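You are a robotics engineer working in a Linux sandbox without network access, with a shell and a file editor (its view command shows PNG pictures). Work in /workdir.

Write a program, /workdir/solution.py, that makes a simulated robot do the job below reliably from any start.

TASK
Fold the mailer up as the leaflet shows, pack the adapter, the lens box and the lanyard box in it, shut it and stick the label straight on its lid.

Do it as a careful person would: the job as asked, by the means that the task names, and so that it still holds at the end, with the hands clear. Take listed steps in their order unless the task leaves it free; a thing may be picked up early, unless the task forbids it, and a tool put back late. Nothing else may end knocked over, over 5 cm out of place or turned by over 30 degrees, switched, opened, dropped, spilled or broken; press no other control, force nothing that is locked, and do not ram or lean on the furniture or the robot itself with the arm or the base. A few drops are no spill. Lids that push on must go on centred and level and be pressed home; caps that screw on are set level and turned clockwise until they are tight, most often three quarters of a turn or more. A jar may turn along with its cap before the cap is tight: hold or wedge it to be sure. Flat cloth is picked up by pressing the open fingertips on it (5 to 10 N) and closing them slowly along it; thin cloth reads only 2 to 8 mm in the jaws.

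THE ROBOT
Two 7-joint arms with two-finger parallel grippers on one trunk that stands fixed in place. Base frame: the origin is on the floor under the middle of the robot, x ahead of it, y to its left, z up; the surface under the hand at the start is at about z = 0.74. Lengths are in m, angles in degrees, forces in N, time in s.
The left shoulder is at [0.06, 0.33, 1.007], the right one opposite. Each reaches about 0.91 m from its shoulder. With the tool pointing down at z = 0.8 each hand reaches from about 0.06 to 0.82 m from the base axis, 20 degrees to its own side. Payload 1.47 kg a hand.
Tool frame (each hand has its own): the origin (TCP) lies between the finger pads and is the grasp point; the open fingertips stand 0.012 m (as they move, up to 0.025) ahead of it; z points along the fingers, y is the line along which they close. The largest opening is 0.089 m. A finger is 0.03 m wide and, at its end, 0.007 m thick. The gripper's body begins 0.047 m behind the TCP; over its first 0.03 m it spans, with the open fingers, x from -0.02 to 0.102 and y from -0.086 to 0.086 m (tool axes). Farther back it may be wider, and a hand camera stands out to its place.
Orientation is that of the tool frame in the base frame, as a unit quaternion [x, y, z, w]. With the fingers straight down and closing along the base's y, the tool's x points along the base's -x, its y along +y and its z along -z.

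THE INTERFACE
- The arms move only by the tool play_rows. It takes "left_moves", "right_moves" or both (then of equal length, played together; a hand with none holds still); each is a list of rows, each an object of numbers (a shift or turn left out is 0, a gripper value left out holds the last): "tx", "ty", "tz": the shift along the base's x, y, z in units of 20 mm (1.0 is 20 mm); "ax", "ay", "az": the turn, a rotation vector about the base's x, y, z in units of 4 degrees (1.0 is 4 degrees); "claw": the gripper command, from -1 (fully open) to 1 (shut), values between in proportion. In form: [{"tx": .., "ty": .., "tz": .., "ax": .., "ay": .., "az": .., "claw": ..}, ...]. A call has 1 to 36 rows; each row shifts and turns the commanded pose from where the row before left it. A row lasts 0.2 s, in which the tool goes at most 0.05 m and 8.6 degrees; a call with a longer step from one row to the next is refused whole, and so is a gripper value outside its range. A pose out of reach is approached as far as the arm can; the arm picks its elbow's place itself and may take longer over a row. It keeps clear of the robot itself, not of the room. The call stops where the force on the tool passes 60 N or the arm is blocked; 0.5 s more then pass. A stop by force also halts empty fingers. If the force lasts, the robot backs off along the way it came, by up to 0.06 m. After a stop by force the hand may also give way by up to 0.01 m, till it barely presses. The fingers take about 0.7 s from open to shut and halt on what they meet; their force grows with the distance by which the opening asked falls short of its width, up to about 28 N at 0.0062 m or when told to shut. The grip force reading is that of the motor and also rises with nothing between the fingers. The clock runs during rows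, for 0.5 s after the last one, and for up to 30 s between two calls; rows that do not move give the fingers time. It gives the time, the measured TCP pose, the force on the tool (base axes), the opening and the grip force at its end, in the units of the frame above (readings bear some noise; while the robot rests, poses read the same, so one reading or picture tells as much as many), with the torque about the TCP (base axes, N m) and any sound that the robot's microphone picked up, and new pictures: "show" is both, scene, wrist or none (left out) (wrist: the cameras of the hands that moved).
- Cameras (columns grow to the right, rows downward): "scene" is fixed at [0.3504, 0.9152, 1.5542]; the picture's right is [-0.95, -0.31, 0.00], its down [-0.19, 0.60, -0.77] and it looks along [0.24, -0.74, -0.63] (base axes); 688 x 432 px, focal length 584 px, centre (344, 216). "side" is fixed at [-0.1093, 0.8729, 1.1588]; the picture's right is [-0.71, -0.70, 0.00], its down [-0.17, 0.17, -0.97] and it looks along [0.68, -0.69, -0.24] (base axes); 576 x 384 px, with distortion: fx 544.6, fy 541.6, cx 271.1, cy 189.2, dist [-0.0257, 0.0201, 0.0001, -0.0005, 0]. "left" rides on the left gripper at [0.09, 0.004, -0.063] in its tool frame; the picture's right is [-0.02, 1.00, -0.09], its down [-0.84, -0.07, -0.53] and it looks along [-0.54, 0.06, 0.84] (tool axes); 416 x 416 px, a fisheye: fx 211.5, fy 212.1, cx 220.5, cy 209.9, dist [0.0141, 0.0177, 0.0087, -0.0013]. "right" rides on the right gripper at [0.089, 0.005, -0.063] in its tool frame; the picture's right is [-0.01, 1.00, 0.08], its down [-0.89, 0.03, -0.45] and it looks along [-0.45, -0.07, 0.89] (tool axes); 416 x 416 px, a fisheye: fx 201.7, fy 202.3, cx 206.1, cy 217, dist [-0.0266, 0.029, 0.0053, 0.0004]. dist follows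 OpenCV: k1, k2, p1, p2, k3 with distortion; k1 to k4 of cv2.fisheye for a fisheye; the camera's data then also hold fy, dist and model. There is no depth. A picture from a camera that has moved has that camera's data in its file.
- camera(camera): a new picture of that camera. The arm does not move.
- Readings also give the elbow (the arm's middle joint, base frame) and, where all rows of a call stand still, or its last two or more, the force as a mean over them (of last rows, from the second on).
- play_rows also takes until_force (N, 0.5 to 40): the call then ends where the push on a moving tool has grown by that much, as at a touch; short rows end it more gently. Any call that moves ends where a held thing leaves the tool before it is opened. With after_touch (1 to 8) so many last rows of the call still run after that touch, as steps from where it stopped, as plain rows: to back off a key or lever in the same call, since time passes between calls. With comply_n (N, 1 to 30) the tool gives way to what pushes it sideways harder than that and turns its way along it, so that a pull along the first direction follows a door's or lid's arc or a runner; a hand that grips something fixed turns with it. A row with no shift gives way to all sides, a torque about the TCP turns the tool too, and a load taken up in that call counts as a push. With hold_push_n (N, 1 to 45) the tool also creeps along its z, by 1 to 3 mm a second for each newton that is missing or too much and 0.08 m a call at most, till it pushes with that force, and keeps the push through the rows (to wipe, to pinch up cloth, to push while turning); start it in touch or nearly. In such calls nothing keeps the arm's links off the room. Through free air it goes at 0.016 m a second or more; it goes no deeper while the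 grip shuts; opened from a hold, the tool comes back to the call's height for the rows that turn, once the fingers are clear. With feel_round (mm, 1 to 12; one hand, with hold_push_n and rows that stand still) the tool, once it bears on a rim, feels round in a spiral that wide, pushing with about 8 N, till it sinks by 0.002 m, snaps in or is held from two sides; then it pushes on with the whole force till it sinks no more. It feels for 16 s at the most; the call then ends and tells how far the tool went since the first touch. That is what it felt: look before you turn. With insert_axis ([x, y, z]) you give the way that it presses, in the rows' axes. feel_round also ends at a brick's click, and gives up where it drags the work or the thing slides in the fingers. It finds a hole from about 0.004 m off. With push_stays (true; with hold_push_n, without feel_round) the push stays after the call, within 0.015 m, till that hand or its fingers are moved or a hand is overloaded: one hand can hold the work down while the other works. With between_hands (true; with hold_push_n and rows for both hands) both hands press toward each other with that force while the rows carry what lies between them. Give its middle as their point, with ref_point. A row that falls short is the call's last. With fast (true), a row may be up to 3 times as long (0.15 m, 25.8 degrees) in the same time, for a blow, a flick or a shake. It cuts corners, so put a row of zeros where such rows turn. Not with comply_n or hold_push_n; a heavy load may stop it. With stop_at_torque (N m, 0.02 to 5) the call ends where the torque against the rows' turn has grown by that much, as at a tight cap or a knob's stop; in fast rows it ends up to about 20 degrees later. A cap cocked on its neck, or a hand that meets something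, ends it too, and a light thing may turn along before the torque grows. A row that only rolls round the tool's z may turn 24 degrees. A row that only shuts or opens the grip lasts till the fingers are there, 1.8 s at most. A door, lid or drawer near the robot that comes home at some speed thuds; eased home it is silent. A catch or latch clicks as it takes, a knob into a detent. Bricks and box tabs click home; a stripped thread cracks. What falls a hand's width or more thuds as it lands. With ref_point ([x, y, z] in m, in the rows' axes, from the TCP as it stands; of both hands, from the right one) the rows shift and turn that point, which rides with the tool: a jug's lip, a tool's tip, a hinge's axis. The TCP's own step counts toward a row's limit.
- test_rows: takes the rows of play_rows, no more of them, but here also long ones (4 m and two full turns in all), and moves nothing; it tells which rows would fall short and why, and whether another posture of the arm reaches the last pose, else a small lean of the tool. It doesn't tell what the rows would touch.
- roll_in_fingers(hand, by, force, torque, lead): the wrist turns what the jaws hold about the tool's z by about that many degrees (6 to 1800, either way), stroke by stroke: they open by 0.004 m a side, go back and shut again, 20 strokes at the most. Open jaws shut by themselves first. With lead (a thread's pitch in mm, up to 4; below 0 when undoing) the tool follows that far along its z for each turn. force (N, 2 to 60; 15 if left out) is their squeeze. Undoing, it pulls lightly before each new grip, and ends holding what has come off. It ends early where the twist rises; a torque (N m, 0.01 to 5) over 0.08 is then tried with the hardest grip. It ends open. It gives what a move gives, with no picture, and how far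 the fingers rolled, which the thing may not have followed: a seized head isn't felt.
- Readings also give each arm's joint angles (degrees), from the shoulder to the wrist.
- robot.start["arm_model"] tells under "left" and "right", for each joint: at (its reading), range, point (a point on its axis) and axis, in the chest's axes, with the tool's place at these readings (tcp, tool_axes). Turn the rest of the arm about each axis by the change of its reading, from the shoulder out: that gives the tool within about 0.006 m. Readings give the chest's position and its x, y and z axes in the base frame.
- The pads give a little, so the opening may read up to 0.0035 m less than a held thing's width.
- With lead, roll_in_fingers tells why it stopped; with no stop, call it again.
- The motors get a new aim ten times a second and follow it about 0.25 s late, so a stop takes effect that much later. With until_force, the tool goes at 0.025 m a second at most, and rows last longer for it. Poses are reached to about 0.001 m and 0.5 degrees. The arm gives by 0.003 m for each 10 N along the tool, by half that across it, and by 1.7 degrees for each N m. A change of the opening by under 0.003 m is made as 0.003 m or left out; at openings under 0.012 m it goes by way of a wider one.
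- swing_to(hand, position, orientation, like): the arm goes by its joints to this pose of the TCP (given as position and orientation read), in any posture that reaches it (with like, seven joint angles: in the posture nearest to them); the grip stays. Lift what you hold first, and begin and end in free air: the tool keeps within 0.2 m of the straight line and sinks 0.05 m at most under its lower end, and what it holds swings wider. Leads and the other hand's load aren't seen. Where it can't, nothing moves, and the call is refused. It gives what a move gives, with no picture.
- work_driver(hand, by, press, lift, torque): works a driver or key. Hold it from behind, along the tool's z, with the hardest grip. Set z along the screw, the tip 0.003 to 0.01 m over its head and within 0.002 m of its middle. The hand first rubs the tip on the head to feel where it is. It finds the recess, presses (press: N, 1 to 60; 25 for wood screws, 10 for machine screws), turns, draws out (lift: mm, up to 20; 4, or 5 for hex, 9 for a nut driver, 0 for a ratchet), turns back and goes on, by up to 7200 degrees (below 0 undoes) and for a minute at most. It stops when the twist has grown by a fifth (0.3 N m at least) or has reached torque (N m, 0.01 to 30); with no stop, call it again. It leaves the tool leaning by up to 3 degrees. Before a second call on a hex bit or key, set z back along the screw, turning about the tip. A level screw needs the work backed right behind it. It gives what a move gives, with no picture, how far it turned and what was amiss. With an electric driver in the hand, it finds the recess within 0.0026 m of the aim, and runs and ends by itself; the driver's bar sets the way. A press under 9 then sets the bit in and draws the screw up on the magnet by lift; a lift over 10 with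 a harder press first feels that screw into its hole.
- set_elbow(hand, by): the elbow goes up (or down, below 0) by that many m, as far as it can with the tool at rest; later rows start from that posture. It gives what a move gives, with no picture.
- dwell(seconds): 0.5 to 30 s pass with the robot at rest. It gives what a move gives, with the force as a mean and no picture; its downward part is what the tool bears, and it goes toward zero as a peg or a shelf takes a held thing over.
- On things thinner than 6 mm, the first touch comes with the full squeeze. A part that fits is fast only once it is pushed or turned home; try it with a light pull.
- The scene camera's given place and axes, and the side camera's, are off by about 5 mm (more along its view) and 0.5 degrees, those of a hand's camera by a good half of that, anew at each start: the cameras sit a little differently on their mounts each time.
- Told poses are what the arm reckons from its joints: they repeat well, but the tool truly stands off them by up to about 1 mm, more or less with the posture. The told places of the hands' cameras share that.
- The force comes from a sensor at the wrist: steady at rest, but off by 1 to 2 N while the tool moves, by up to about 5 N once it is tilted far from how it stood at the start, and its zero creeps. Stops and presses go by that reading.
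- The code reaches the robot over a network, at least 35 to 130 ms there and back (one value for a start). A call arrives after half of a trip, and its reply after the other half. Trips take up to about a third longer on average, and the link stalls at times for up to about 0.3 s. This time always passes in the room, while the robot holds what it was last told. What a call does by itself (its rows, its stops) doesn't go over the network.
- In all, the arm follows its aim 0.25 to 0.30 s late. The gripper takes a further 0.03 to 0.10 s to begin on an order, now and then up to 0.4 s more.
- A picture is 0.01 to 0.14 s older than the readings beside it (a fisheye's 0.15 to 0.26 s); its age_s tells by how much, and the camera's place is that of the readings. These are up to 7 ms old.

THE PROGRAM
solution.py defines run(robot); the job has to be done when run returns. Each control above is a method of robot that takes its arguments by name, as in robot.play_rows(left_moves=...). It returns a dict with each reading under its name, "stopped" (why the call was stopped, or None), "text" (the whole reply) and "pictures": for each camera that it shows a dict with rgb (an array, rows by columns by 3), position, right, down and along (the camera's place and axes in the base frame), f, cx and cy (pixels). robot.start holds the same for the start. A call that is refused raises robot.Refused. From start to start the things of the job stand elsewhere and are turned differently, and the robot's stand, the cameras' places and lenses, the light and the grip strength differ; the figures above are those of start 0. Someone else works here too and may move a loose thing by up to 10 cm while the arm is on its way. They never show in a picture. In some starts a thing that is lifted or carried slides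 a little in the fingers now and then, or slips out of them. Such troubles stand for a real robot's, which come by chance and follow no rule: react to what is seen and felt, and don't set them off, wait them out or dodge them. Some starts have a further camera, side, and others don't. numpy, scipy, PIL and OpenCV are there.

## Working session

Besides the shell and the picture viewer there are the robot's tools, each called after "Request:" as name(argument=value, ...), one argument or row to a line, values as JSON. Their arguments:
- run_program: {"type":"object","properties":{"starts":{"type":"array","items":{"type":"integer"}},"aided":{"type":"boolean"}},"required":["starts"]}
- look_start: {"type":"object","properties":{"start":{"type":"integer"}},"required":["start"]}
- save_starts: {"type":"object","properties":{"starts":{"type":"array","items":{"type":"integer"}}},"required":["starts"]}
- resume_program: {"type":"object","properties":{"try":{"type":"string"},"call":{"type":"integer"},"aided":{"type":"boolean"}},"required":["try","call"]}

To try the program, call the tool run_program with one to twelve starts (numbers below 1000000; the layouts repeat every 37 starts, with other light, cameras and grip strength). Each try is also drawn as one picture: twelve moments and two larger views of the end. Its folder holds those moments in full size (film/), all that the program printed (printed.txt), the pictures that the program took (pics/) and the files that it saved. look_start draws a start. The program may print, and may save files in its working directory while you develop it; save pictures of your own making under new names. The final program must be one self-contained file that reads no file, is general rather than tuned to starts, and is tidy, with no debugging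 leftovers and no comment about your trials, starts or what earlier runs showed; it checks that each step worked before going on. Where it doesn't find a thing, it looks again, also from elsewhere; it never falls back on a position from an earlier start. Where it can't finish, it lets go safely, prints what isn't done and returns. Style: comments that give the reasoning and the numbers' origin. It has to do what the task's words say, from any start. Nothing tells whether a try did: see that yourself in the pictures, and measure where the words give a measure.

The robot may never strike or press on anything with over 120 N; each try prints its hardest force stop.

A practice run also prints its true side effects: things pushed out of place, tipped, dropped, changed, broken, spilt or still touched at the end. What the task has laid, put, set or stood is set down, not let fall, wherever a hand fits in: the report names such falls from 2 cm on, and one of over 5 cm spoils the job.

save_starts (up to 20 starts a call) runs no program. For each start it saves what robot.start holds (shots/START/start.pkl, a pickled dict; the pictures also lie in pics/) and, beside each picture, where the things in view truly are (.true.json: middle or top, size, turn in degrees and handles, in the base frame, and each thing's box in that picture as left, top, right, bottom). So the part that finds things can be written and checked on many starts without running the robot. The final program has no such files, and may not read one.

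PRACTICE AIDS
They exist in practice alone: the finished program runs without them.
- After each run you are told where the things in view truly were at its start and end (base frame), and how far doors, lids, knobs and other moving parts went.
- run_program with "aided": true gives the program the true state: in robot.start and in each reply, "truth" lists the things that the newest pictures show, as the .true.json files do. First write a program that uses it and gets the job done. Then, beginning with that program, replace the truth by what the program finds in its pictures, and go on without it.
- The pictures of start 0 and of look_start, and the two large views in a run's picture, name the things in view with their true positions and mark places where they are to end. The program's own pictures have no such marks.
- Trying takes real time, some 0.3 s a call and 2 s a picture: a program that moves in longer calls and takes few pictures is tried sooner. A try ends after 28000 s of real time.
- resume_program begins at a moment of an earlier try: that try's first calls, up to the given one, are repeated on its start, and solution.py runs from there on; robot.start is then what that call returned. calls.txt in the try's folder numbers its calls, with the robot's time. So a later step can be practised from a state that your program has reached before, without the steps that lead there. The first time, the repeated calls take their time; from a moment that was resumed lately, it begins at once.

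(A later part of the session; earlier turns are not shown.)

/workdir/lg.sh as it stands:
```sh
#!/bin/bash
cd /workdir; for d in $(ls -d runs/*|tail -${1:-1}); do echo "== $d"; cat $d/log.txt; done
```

Request:
run_program(
  starts=[0],
  aided=true,
)

```text
start 0: the program ran to its end; ended at 170 s after 104 calls; force stops 1, the hardest at 62 N; side effects: none; picture: runs/021_start0/film.png
truly, at the start (base frame, m): mailer middle [0.585, -0.047, 0.741], turned -89.0 degrees; adapter middle [0.747, 0.438, 0.756], turned 23.0 degrees; mailer inside top [0.589, -0.047, 0.743], turned -89.0 degrees; lens box middle [0.664, 0.383, 0.754], turned 123.0 degrees; lanyard box middle [0.58, 0.317, 0.752], turned 15.0 degrees; label middle [0.601, -0.356, 0.815], turned -122.0 degrees; mailer front wall middle [0.509, -0.048, 0.741], turned to 0.0 degrees (shut 90.0, open 0.0); mailer right outer wall middle [0.586, -0.169, 0.741], turned to -0.0 degrees (shut 90.0, open 0.0); mailer right front ear middle [0.512, -0.158, 0.741], turned to -0.0 degrees (shut 90.0, open 0.0); mailer back wall middle [0.66, -0.045, 0.741], turned to -0.0 degrees (shut 90.0, open 0.0); mailer right wall top middle [0.587, -0.201, 0.741], turned to -0.0 degrees (shut 90.0, open 0.0); mailer right back ear middle [0.66, -0.155, 0.741], turned to 0.0 degrees (shut 90.0, open 0.0); mailer right inner wall middle [0.587, -0.233, 0.741], turned to -0.0 degrees (shut 90.0, open 0.0); mailer left front ear middle [0.509, 0.062, 0.741], turned to -0.0 degrees (shut 90.0, open 0.0); mailer left outer wall middle [0.583, 0.076, 0.741], turned to -0.0 degrees (shut 90.0, open 0.0); mailer lid middle [0.734, -0.044, 0.741], turned to -0.0 degrees (shut 90.0, open 0.0)
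truly, at the end (base frame, m): mailer middle [0.506, -0.028, 0.741], turned -92.0 degrees; adapter middle [0.747, 0.438, 0.756], turned 23.0 degrees; mailer inside top [0.51, -0.028, 0.743], turned -92.0 degrees; lens box middle [0.664, 0.383, 0.754], turned 123.0 degrees; lanyard box middle [0.58, 0.317, 0.752], turned 15.0 degrees; label middle [0.601, -0.356, 0.815], turned -122.0 degrees; mailer right lid wing middle [0.58, -0.134, 0.839], turned to 1.1 degrees (shut 90.0, open 0.0); mailer right wall top middle [0.503, -0.118, 0.8], turned to 74.8 degrees (shut 90.0, open 0.0); mailer left wall top middle [0.51, 0.062, 0.8], turned to 75.4 degrees (shut 90.0, open 0.0); mailer left lid wing middle [0.576, 0.068, 0.843], turned to 35.7 degrees (shut 90.0, open 0.0); mailer right outer wall middle [0.503, -0.122, 0.77], turned to 89.7 degrees (shut 90.0, open 0.0); mailer right inner wall middle [0.503, -0.115, 0.773], turned to 104.2 degrees (shut 90.0, open 0.0); mailer right back ear middle [0.538, -0.12, 0.773], turned to 89.3 degrees (shut 90.0, open 0.0); mailer right front ear middle [0.476, -0.117, 0.769], turned to 89.4 degrees (shut 90.0, open 0.0); mailer left front ear middle [0.482, 0.063, 0.769], turned to 89.4 degrees (shut 90.0, open 0.0); mailer left outer wall middle [0.51, 0.065, 0.77], turned to 89.7 degrees (shut 90.0, open 0.0)
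truly, parts that move: mailer front wall turns from 90 (shut) to 0 (open) degrees: 0 at the start, 0 to 151.2 on the way, 88.5 at the end; mailer right outer wall turns from 90 (shut) to 0 (open) degrees: -0 at the start, -0 to 90.4 on the way, 89.7 at the end; mailer right front ear turns from 90 (shut) to 0 (open) degrees: -0 at the start, -45.1 to 148.5 on the way, 89.4 at the end; mailer back wall turns from 90 (shut) to 0 (open) degrees: -0 at the start, -0 to 149.5 on the way, 72.7 at the end; mailer right wall top turns from 90 (shut) to 0 (open) degrees: -0 at the start, -0.3 to 81.6 on the way, 74.8 at the end; mailer right back ear turns from 90 (shut) to 0 (open) degrees: 0 at the start, -30.4 to 140.2 on the way, 89.3 at the end; mailer right inner wall turns from 90 (shut) to 0 (open) degrees: -0 at the start, -0.5 to 104.9 on the way, 104.2 at the end; mailer left front ear turns from 90 (shut) to 0 (open) degrees: -0 at the start, -45.1 to 147.6 on the way, 89.4 at the end
```

```bash
cd /workdir && ./lg.sh; tail -1 runs/021_start0/calls.txt
```

```text
== runs/021_start0
3 3.8 above L [-694 -264  276] w89 [-0.1  0.1 -0.2] R [231   0   6] w89 [ 0.1 -0.3  0. ] M[0.585, -0.047, 0.741] y-89.0 t0 
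5 6.4 pinched L [-693 -264  276] w89 [-0.  -0.1  0. ] R [205   0   1] w84 [ 0.2 -1.   5.6] M[0.585, -0.046, 0.741] y-89.0 t0 
7 8.9 carried L [-656 -234  276] w89 [-0.1  0.1  0. ] R [205  -1   3] w84 [ 0.  -0.3 -0.3] M[0.509, -0.025, 0.742] y-93.0 t0 
9 10.7 dropped L [-656 -234  276] w89 [0.  0.  0.1] R [199   0 110] w89 [ 0.5 -0.4  0.1] M[0.509, -0.025, 0.741] y-93.0 t0 
14 20.0 under L [ -35 -106  -31] w0 [-0.1 -0.   0.1] R [31 24  7] w0 [ 1.3 -2.2 33. ] M[0.509, -0.025, 0.741] y-93.0 t0 
16 27.9 pressed L [-36 -21  17] w0 [ 3.7 -0.7 11.7] R [32 24  7] w0 [ 0.4 -1.5 32.3] M[0.51, -0.024, 0.741] y-93.0 t0 F=151 LFE=-45 RFE=-45
19 31.3 front L [ -60 -110   70] w0 [-0.1  0.1  0. ] R [45  0 79] w0 [ 0.3  0.  -0.4] M[0.509, -0.025, 0.741] y-93.0 t0 F=86 LFE=-20 RFE=-20
23 40.5 rolled L [-155  224   90] w0 [ 0.  -0.3  0.1] R [ 51 -47  45] w3 [0.2 0.1 0.2] M[0.509, -0.03, 0.776] y-93.0 t17 F=90 LFE=-20 RBE=4 RFE=-20 RIW=3 ROW=10 RWT=4
25 42.3 under L [-63 225  18] w0 [-0.1 -0.5 -0.2] R [ 51 -47  45] w3 [-0.2 -0.2  0.7] M[0.509, -0.03, 0.776] y-93.0 t17 F=90 RBE=4 RFE=-20 RIW=3 ROW=10 RWT=4
27 44.9 down L [-64 224  18] w0 [-0.1 -0.3  0.1] R [ 44 -46  81] w32 [ 0.  -0.1  0. ] M[0.509, -0.027, 0.748] y-94.0 t9 B=2 F=85 LLW=1 lid=1 RBE=1 RFE=-20 RWT=1
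29 47.5 held L [-64 222  18] w0 [-0.7 -0.6 -1.2] R [ 28 -20   6] w0 [-0.7  1.4 28.8] M[0.51, -0.027, 0.741] y-94.0 t0 B=10 F=85 LFE=-20 LLW=1 lid=7 RBE=1 RFE=-20 RWT=1
31 52.0 95 L [-50  44 188] w0 [-2.   4.3 -0.4] R [ 30 -20   6] w0 [ 2.2 -5.6 31.8] M[0.506, -0.025, 0.741] y-92.0 t0 B=90 F=83 LLW=1 lid=8 RBE=1 RFE=-20 RLW=1 RWT=1
33 54.2 42 L [-61 190 108] w0 [-0.2 -0.1  0. ] R [ 30 -20   5] w0 [ 0.8 -4.2 30.8] M[0.506, -0.025, 0.741] y-92.0 t0 B=44 F=83 LFE=-20 LLW=1 lid=1 RBE=1 RFE=-20 RWT=1
37 66.1 pressed L [-20  14  27] w0 [ 0.2  4.9 22.3] R [170   1   5] w0 [ 0.7 -0.1 26.8] M[0.505, -0.025, 0.741] y-92.0 t0 B=150 F=81 LBE=-30 RBE=-30 RFE=-20 RLW=1
40 71.2 back L [-190    7  110] w0 [ 0.  -0.1  0.3] R [184 -30  85] w0 [ 0.1 -0.4 -0.1] M[0.505, -0.025, 0.741] y-92.0 t0 LBE=-11 LLW=1 RBE=-11 RFE=-20 RLW=1
46 79.3 front ear L [-74 -21  24] w0 [-0.5  0.2  0.8] R [ 44 -47  25] w3 [ 0.7 -1.9  7.7] M[0.505, -0.027, 0.741] y-92.0 t0 B=82 F=89 LBE=-11 LFE=148 LLW=1 RFE=-20
49 85.6 back ear L [-79  23  25] w0 [-2.7 -1.2  2.9] R [ 45 -47  25] w3 [ 5.4 -0.   7. ] M[0.508, -0.031, 0.741] y-94.0 t0 B=75 F=88 LBE=130 LFE=79 LLW=69 LWT=1 RFE=-20
51 87.6 ears L [-191    1  110] w0 [-0.1 -0.3  0.2] R [ 43 -47  25] w3 [ 1.4 -0.6  5.4] M[0.505, -0.027, 0.741] y-92.0 t0 B=73 F=88 LLW=36 LWT=1 lid=-1 RBE=-11 RFE=-20
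53 90.2 under L [-204    0   26] w0 [-0.2 -0.1  0.1] R [ 48 -47  39] w3 [-0.3 -0.1  0.2] M[0.506, -0.031, 0.765] y-92.0 t12 B=73 F=89 LWT=1 lid=-1 RBE=-9 RFE=-20 ROW=8 RWT=2
55 94.9 90 L [-103   -1   94] w0 [-0.5 -0.5  0.1] R [ 43 -47  25] w3 [ 0.3 -0.2  6.8] M[0.507, -0.029, 0.741] y-92.0 t0 B=73 F=88 LBE=88 LFE=89 LIW=5 LLW=36 LOW=87 LWT=6 RFE=-20
57 97.1 free L [-216   -1  101] w0 [ 0.1  0.1 -0.1] R [ 44 -48  25] w3 [ 0.1 -0.2  7. ] M[0.507, -0.028, 0.741] y-92.0 t0 B=73 F=88 LIW=1 LLW=36 LWT=1 lid=-1 RBE=-9 RFE=-20 RWT=1
59 99.9 ready L [-234   -1   67] w56 [-0.1  0.2 -0.2] R [ 44 -48  25] w3 [ 0.1 -0.1  6. ] M[0.507, -0.028, 0.741] y-92.0 t0 B=73 F=88 LIW=1 LOW=44 LWT=1 lid=-1 RBE=-9 RFE=-20 RWT=1
61 102.6 45 L [-102    0   93] w56 [-1.7 -0.1  0.4] R [ 43 -47  25] w3 [-0.2 -0.3  6.7] M[0.507, -0.029, 0.741] y-92.0 t0 B=72 F=89 LBE=90 LFE=90 LIW=13 LLW=36 LOW=90 LWT=28 RFE=-20
63 104.6 130 L [-79   0  35] w39 [ 0.4 -0.1  2.7] R [ 44 -47  25] w3 [ 0.7 -0.6  6.8] M[0.507, -0.029, 0.741] y-92.0 t0 B=72 F=89 LBE=90 LFE=90 LIW=47 LLW=36 LOW=90 LWT=86 RFE=-20
  [64] STOP stopped in row 5 (left hand): the held thing left the tool; the commanded pose is now the measured one
66 108.3 in L [-93  -1  22] w14 [1.3 0.  2. ] R [ 44 -48  24] w3 [-1.5  0.   7.8] M[0.507, -0.028, 0.741] y-92.0 t0 B=72 F=89 LBE=89 LFE=89 LIW=105 LLW=36 LOW=90 LWT=75 RFE=-20
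68 110.1 off L [-124   -1  120] w25 [ 0.2 -0.1  0.2] R [ 44 -48  24] w3 [ 1.9 -2.2 10.5] M[0.507, -0.028, 0.741] y-92.0 t0 B=72 F=89 LBE=89 LIW=104 LLW=36 LOW=90 LWT=75 RBE=-9 RFE=-20
70 113.2 look L [-191   -1  109] w0 [-0.2 -0.5  0.2] R [ 44 -48  24] w3 [-1.  -0.5  8. ] M[0.507, -0.028, 0.741] y-92.0 t0 B=72 F=89 LFE=89 LIW=104 LLW=36 LWT=75 RBE=-9 RFE=-20 RWT=1
  [77] STOP stopped in row 5 (right hand): the force on the tool passed its limit at 62 N (the readings are from after the stop); the commanded pose is now the me
79 133.4 front ear L [-44 -47  25] w3 [ 0.  -1.4  0.3] R [ 73 -22  24] w0 [ 0.1  0.6 -0.2] M[0.506, -0.028, 0.741] y-92.0 t0 F=89 LBE=89 LFE=89 LIW=104 LOW=90 LWT=75 RBE=-9 RFE=148 RWT=1
82 139.6 back ear L [-43 -47  26] w3 [-0.2  0.5  0.2] R [74 27 24] w0 [ 0.5 -1.  -0.2] M[0.506, -0.027, 0.741] y-92.0 t0 F=88 LFE=89 LIW=104 LOW=90 LWT=75 RBE=140 RFE=79 RLW=1 RWT=1
84 142.2 ears L [-44 -47  26] w3 [-0.1 -0.4 -0.1] R [189   0 110] w0 [ 0.2 -0.2  0.1] M[0.506, -0.028, 0.741] y-92.0 t0 B=73 F=88 LBE=89 LFE=89 LIW=104 LLW=36 LOW=90 LWT=75 RIW=1 RLW=1
86 145.7 under L [-48 -47  40] w3 [-0.2 -0.5  0.2] R [201  -1  25] w0 [ 0.2 -0.7 -0.1] M[0.507, -0.026, 0.763] y-92.0 t12 B=73 F=86 LBE=89 LFE=89 LIW=104 LOW=90 LWT=75 RIW=1 RWT=1
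88 150.3 90 L [-44 -47  25] w3 [0.7 0.  6.1] R [103   0  94] w0 [ 1.  -0.5  0. ] M[0.506, -0.028, 0.741] y-92.0 t0 F=88 LFE=89 LIW=104 LOW=90 LWT=75 RBE=89 RIW=5 RLW=1 ROW=88 RWT=5
90 152.8 free L [-44 -47  25] w3 [ 0.6 -0.2  7.6] R [216   0 101] w0 [ 0.4 -0.2  0.1] M[0.506, -0.028, 0.741] y-92.0 t0 B=73 F=88 LBE=89 LFE=89 LIW=104 LLW=36 LOW=90 LWT=75 RIW=1 RWT=1
92 155.7 ready L [-45 -47  25] w3 [ 0.6 -0.5  7.4] R [232  -1  68] w56 [ 0.  -0.2  0.2] M[0.506, -0.029, 0.741] y-92.0 t0 B=73 F=88 LBE=89 LFE=89 LIW=104 LLW=36 LOW=90 LWT=75 RIW=1 RWT=1
94 158.3 45 L [-44 -48  25] w3 [0.6 0.  7.1] R [100  -2  94] w56 [ 1.8 -0.4  0.7] M[0.507, -0.028, 0.741] y-92.0 t0 F=88 LFE=89 LIW=104 LOW=90 LWT=75 RBE=90 RIW=14 RLW=1 ROW=90 RWT=29
96 160.3 130 L [-44 -47  25] w3 [ 0.  -0.4  7.5] R [79 -1 35] w39 [-0.3 -0.1  2.5] M[0.506, -0.028, 0.741] y-92.0 t0 F=88 LFE=89 LIW=104 LOW=90 LWT=75 RBE=90 RFE=90 RIW=52 ROW=90 RWT=82
98 162.0 in L [-44 -47  25] w3 [-0.7 -0.4  6.5] R [92  0 24] w14 [-1.5 -0.7  3.7] M[0.506, -0.028, 0.741] y-92.0 t0 F=88 LFE=89 LIW=104 LOW=90 LWT=75 RBE=90 RFE=90 RIW=105 ROW=90 RWT=75
100 164.3 off L [-44 -47  25] w3 [ 0.8 -0.2  6. ] R [124  -1 122] w25 [ 0.1 -0.4  0. ] M[0.506, -0.028, 0.741] y-92.0 t0 B=73 F=89 LBE=89 LFE=89 LIW=104 LOW=90 LWT=75 RIW=104 RLW=1 RWT=75
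102 167.5 look L [-44 -47  25] w3 [ 0.5 -0.1  6.3] R [190  -1 110] w0 [ 0.  -0.3 -0.1] M[0.506, -0.028, 0.741] y-92.0 t0 B=73 F=88 LBE=89 LFE=89 LIW=104 LLW=36 LOW=90 LWT=75 RLW=1 RWT=75
104 170.3 end L [-189  -40  122] w0 [-0.1 -0.3  0.4] R [191  -1 110] w0 [-0.2 -0.2  0. ] M[0.506, -0.028, 0.741] y-92.0 t0 LFE=89 LLW=36 LOW=90 LWT=75 RBE=89 RFE=89 RIW=104 RLW=1 ROW=90 RWT=75
104 170.3 s camera
```

```bash
cd /workdir && ls src dev && cat src/a_head.py src/b_arm.py src/c_model.py
```

```text
dev:
aid.py
armstart.py
dbg.py
e1.py
e2.py
e3.py
geo.py
geom.py
lib0.py
mont.py
summ.py
t.py
top.py
util.py
x1.py
x2.py
x3.py
x4.py
x5.py
x6.py
x7.py
xh.py

src:
a_head.py
b_arm.py
c_model.py
f_job.py
import re
from collections import namedtuple

import cv2
import numpy as np
from scipy.optimize import least_squares
from scipy.spatial.transform import Rotation

HANDS = ("left", "right")
HAND = {-1: "left", 1: "right"}  # the hand that serves each side of the mailer
UP = np.array([0.0, 0.0, 1.0])


class Trouble(Exception):
    """A step did not work; the text says which."""


# ---------------------------------------------------------------- geometry

def vec(*values):
    return np.array(values, float)


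def unit(v):
    v = np.asarray(v, float)
    return v / np.linalg.norm(v, axis=-1, keepdims=True)


def sin(degrees):
    return np.sin(np.radians(degrees))


def cos(degrees):
    return np.cos(np.radians(degrees))


def heading(x, y):
    return np.degrees(np.arctan2(y, x))


def wrap(degrees, period=360):
    return (degrees + period / 2) % period - period / 2


def turn(axis, degrees):
    """Rotation matrix about a unit axis."""
    return cv2.Rodrigues(np.asarray(axis, float) * np.radians(degrees))[0]


def turn_between(first, second):
    """Rotation vector, in degrees, that takes one orientation to the other."""
    return Rotation.from_matrix(second @ first.T).as_rotvec(degrees=True)


def from_rotvec(degrees):
    return cv2.Rodrigues(np.radians(np.asarray(degrees, float)))[0]


def aim(camera, lean_u=0.0, lean_v=0.0):
    """Tool orientation: fingers down and the hand's camera toward the heading
    `camera`, then the wrist leaned over toward +u and +v by so many degrees."""
    upright = turn(UP, camera) @ np.diag([1.0, -1.0, -1.0])
    return from_rotvec([-lean_v, lean_u, 0]) @ upright


class Frame:
    """A level frame (u, v, z) with its origin on the table. With side = -1 it
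    is mirrored in u, so that one description of a move serves both hands."""

    def __init__(self, origin, yaw, side=1):
        self.origin, self.yaw, self.side = np.array(origin, float), float(yaw), side
        self.axes = turn(UP, yaw) @ np.diag([side, 1.0, 1.0])

    def mirrored(self, side):
        return Frame(self.origin, self.yaw, side)

    def point(self, local):
        return self.origin + np.asarray(local, float) @ self.axes.T

    def local(self, point):
        return (np.asarray(point, float) - self.origin) @ self.axes

    def orient(self, tool):
        return self.axes @ tool @ np.diag([1.0, self.side, 1.0])


# ---------------------------------------------------------------- the arms

OPEN = 88.8  # the jaws' largest opening
FINGER = vec(15, 6.5)  # half a fingertip's width, and its thickness
# N m per radian at each joint, from pressing the hands on a table and
# comparing the commanded with the measured pose.
JOINT_STIFFNESS = vec(900, 1250, 900, 850, 850, 700, 700)
TOOL_GIVE = vec(0.15, 0.15, 0.3)  # mm per N along the tool's axes (data sheet)

# A commanded TCP pose, the jaws' opening and the least number of rows to it.
Way = namedtuple("Way", "position tool opening rows", defaults=(None, None, None, 1))
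PAUSE = Way(rows=2)  # two still rows make the force reading a mean


def finger_length(opening):
    """How far the fingertips stand ahead of the TCP: 12 mm when open; they
    swing on 55 mm links that then stand 35.5 mm out and 42 mm ahead."""
    return 12.0 - 42.0 + np.sqrt(55.0**2 - (35.5 - (OPEN - opening) / 2) ** 2)


class Arm:
    """Kinematics of one arm, from the model that the robot gives."""

    def __init__(self, start, hand):
        model = start["arm_model"][hand]
        chest = np.array(start["chest position"])
        self.zero = np.array(model["at"])
        self.limits = np.array(model["range"])
        self.points = 1000 * (np.array(model["point"]) + chest)
        self.axes = unit(model["axis"])
        self.tcp = 1000 * (np.array(model["tcp"]) + chest)
        self.tool = Rotation.from_matrix(np.array(model["tool_axes"]).T).as_matrix()
        self.shoulder = self.points[0]

    def forward(self, joints):
        """TCP, tool orientation, and a point on and the axis of each joint."""
        rotation, shift, points, axes = np.eye(3), np.zeros(3), [], []
        for point, axis, angle in zip(self.points, self.axes, joints - self.zero):
            points.append(rotation @ point + shift)
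            axes.append(rotation @ axis)
            step = turn(axis, angle)
            shift = shift + rotation @ (point - step @ point)
            rotation = rotation @ step
        return rotation @ self.tcp + shift, rotation @ self.tool, np.array(points), np.array(axes)

    def solve(self, position, tool, joints, tidy=False):
        """Joint angles for a pose, near the given ones, and the miss in mm.
        With `tidy`, the spare freedom keeps the elbow up and the last joint
        off its stops."""
        joints = np.array(joints, float)
        for count in range(45):
            tcp, now, points, axes = self.forward(joints)
            error = np.r_[position - tcp, 300 * np.radians(turn_between(now, tool))]
            tidying = tidy and count < 25
            if np.linalg.norm(error) < 0.1 and not tidying:
                break
            jacobian = np.vstack([np.cross(axes, tcp - points).T, 300 * axes.T])
            inverse = jacobian.T @ np.linalg.inv(jacobian @ jacobian.T + 100 * np.eye(6))
            step = np.degrees(inverse @ error)
            if tidying:
                wish = np.zeros(7)
                wish[2] = -0.3 * joints[2]
                wish[6] = np.clip(joints[6], -150, 150) - joints[6]
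                step += wish - inverse @ jacobian @ wish
            joints += step * min(1.0, 20 / (np.abs(step).max() + 1e-9))
            joints[:6] = np.clip(joints[:6], self.limits[:6, 0] + 3, self.limits[:6, 1] - 3)
            # The elbow is stretched at about 23 degrees; keep some bend.
            joints[3] = max(joints[3], 35.0)
        return joints, np.linalg.norm(error)

    def posture(self, position, tool):
        """The elbow-up joint angles for a pose, and the miss in mm."""
        wrist = position - 250 * tool[:, 2] - self.shoulder
        seed = vec(heading(*wrist[:2]) * self.axes[0, 2], 20, 0, 95, 0, 65, 0)
        now = self.forward(seed)
        seed[6] = turn_between(now[1], tool) @ now[3][6]
        joints, _ = self.solve(position, tool, seed)
        joints[6] = wrap(joints[6])
        return self.solve(position, tool, joints, tidy=True)

    def give(self, joints, force):
        """How far the TCP yields to a force on the tool."""
        tcp, tool, points, axes = self.forward(joints)
        jacobian = np.cross(axes, tcp - points).T
        in_joints = jacobian @ (jacobian.T @ force / JOINT_STIFFNESS) / 1000
        return in_joints + tool @ (tool.T @ force * TOOL_GIVE)


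class Hands:
    """Moves the hands through waypoints. Rows are steps from the commanded
    pose, which differs from the measured one under load, so it is tracked."""

    def __init__(self, robot):
        self.robot, self.reply = robot, robot.start
        self.arms = {hand: Arm(robot.start, hand) for hand in HANDS}
        self.command = {hand: Way(self.position(hand), self.tool(hand), self.opening(hand))
                        for hand in HANDS}

    def position(self, hand):
        return 1000 * np.array(self.reply[hand + "_position"])

    def tool(self, hand):
        return Rotation.from_quat(self.reply[hand + "_orientation"]).as_matrix()

    def opening(self, hand):
        return 1000 * self.reply[hand + "_gripper_width"]

    def force(self, hand):
        return np.array(self.reply[hand + "_ft_force"])

    def joints(self, hand):
        return np.array(self.reply[hand + "_joint angles"])

    def fingertips(self, hand):
        return self.position(hand) + self.tool(hand)[:, 2] * finger_length(self.opening(hand))

    def way(self, hand, frame, tip, tool, opening=0.0, pad=None, corner=None, push=None, rows=1):
        """The waypoint that puts the middle between the fingertips at `tip`.
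        With `pad`, a direction, it is the pad's end of the finger on that side,
        and with `corner` the fingertips' foremost corner in that direction.
        With `push`, the aim lies as far beyond as makes that force."""
        offset = vec(0, 0, finger_length(opening))
        if pad is not None:
            offset[1] = np.sign(pad @ tool[:, 1]) * opening / 2
        if corner is not None:
            offset[:2] = np.clip(10 * (corner @ tool[:, :2]), -1, 1) * (FINGER + (0, opening / 2))
        tool = frame.orient(tool)
        position = frame.point(tip) - tool @ (offset * (1, frame.side, 1))
        if push is not None:
            joints, _ = self.arms[hand].solve(position, tool, self.joints(hand))
            position = position + self.arms[hand].give(joints, frame.axes @ push)
        return Way(position, tool, opening, rows)

    def _steps(self, hand, ways, stride):
        """One waypoint a row; a row may turn 8.6 degrees at the most."""
        last, steps = self.command[hand], []
        for way in ways:
            way = Way(*(old if new is None else new for old, new in zip(last, way)))
            shift, rotvec = way.position - last.position, turn_between(last.tool, way.tool)
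            rows = int(np.ceil(max(way.rows, np.linalg.norm(shift) / stride,
                                   np.linalg.norm(rotvec) / 8.4) - 1e-6))
            for part in np.arange(1, rows + 1) / rows:
                steps.append(Way(last.position + part * shift, from_rotvec(part * rotvec) @ last.tool,
                                 last.opening + part * (way.opening - last.opening)))
            last = way
        return steps

    @staticmethod
    def _row(last, way):
        values = np.r_[(way.position - last.position) / 20, turn_between(last.tool, way.tool) / 4]
        row = dict(zip(("tx", "ty", "tz", "ax", "ay", "az"), values.tolist()))
        if abs(way.opening - last.opening) > 1e-6:
            row["claw"] = float(np.clip(1 - 2 * way.opening / OPEN, -1, 1))
        return row

    def move(self, paths, stride=40.0, carrying=False, **options):
        """Plays {hand: waypoints}. Returns why it was stopped, or None.

        The robot stops when something leaves its fingers. A flap that they
        only brush counts too, so the move goes on unless `carrying`."""
        steps = {hand: self._steps(hand, ways, stride) for hand, ways in paths.items()}
        while any(steps.values()):
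            count = min(36, max(map(len, steps.values())))  # a call takes 36 rows
            parts = {hand: [self.command[hand]] + steps.get(hand, [])[:count] for hand in HANDS}
            parts = {hand: part + part[-1:] * (count + 1 - len(part)) for hand, part in parts.items()}
            rows = {hand + "_moves": [self._row(*pair) for pair in zip(parts[hand], parts[hand][1:])]
                    for hand in steps}
            self.reply = self.robot.play_rows(**rows, **options)
            stopped = self.reply["stopped"]
            if not stopped:
                self.command = {hand: part[-1] for hand, part in parts.items()}
                steps = {hand: own[count:] for hand, own in steps.items()}
                continue
            told = re.search(r"in row (\d+)", stopped)
            row = int(told.group(1)) if told else count
            for hand, part in parts.items():
                self._after_stop(hand, stopped, part[row - 1], part[row])
            if carrying or "left the tool" not in stopped:
                return stopped
            steps = {hand: [parts[hand][row]] + steps.get(hand, [])[row:] for hand in HANDS}
            steps = {hand: self._steps(hand, ways, stride) for hand, ways in steps.items()}
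        return None

    def _after_stop(self, hand, stopped, before, after):
        """Follows what the robot says it has done with the commanded pose."""
        if "row's line" in stopped:
            along = after.position - before.position
            part = (self.position(hand) - before.position) @ along / (along @ along + 1e-9)
            self.command[hand] = after._replace(position=before.position + part * along)
        else:
            self.command[hand] = Way(self.position(hand), self.tool(hand), before.opening)

    def swing(self, hand, way):
        """Goes by the joints, through free air, to a pose in a tidy posture."""
        like, _ = self.arms[hand].posture(way.position, way.tool)
        self.reply = self.robot.swing_to(
            hand=hand, position=(way.position / 1000).tolist(),
            orientation=Rotation.from_matrix(way.tool).as_quat().tolist(), like=like.tolist())
        if self.reply["stopped"]:
            for each in HANDS:
                self._after_stop(each, self.reply["stopped"], self.command[each], None)
        else:
            self.command[hand] = way._replace(opening=self.command[hand].opening)


# ---------------------------------------------------------------- the mailer

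CARD = 2.8       # thickness of the board
HALF_U = 93.3    # from the middle of the base to the side walls' creases
HALF_V = 46.5    # from the middle of the base to the long walls' creases
WALL = 58.0      # height of a wall, crease to crease
LID = 90.0       # from the lid's hinge to the tuck flap's crease

Panel = namedtuple("Panel", "parent pivot axis outline")


def die_cut():
    """The blank's panels as measured on rectified pictures of it. u points to
    the right and v toward the lid; parents come before their children."""

    def whole(half):
        return half + [(-u, v) for u, v in reversed(half)]

    panels = {
        "base": (None, (0, 0), (1, 0), whole([(HALF_U, -HALF_V), (HALF_U, HALF_V)])),
        "front": ("base", (0, -HALF_V), (-1, 0),
                  whole([(4, -94), (9, -98), (11, -104.5), (90, -104.5), (90, -HALF_V)])),
        "back": ("base", (0, HALF_V), (1, 0), whole([(90, HALF_V), (90, 104.5)])),
        "lid": ("back", (0, 104.5), (1, 0), whole([(82.3, 104.5), (82.3, 194.5)])),
        "tuck": ("lid", (0, 194.5), (1, 0),
                 whole([(76.5, 194.5), (76.5, 227), (74.5, 236), (69, 242.5), (60, 245)])),
    }
    ear = [(90, 50), (128, 50), (132, 54), (132, 88), (106, 102.3), (90, 102.3)]
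    wing = [(82.3, 107.5), (95, 111), (108, 120), (120, 133), (131, 149), (131, 171), (82.3, 188)]
    for side, name in HAND.items():
        for part, parent, crease, outline in (
                ("front ear", "front", 90, [(u, -v) for u, v in ear]),
                ("back ear", "back", 90, ear),
                ("wing", "lid", 82.3, wing),
                ("outer", "base", HALF_U, [(HALF_U, -48), (151.3, -48), (151.3, 48), (HALF_U, 48)]),
                ("top", name + " outer", 151.3,
                 [(151.3, -43.7), (158.1, -43.7), (158.1, 43.7), (151.3, 43.7)]),
                ("inner", name + " top", 158.1,
                 [(158.1, -43.7), (214, -40.7), (214, 40.7), (158.1, 43.7)])):
            panels[f"{name} {part}"] = (parent, (side * crease, 0), (0, -side),
                                        [(side * u, v) for u, v in outline])
    return {name: Panel(parent, vec(*pivot, CARD / 2), vec(*axis, 0),
                        np.array([(u, v, CARD / 2) for u, v in outline]))
            for name, (parent, pivot, axis, outline) in panels.items()}


PANELS = die_cut()


def panel_poses(angles):
    """Rotation and shift of each panel when the creases stand at `angles`."""
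    poses = {None: (np.eye(3), np.zeros(3))}
    for name, panel in PANELS.items():
        rotation, shift = poses[panel.parent]
        fold = turn(panel.axis, angles.get(name, 0.0))
        poses[name] = (rotation @ fold, shift + rotation @ (panel.pivot - fold @ panel.pivot))
    return poses


def folded(angles, name, u, v, above=0.0):
    """Where the flat blank's point (u, v) of a panel is after folding; `above`
    counts from the board's middle toward the face that lay upward."""
    rotation, shift = panel_poses(angles)[name]
    return rotation @ vec(u, v, CARD / 2 + above) + shift
```

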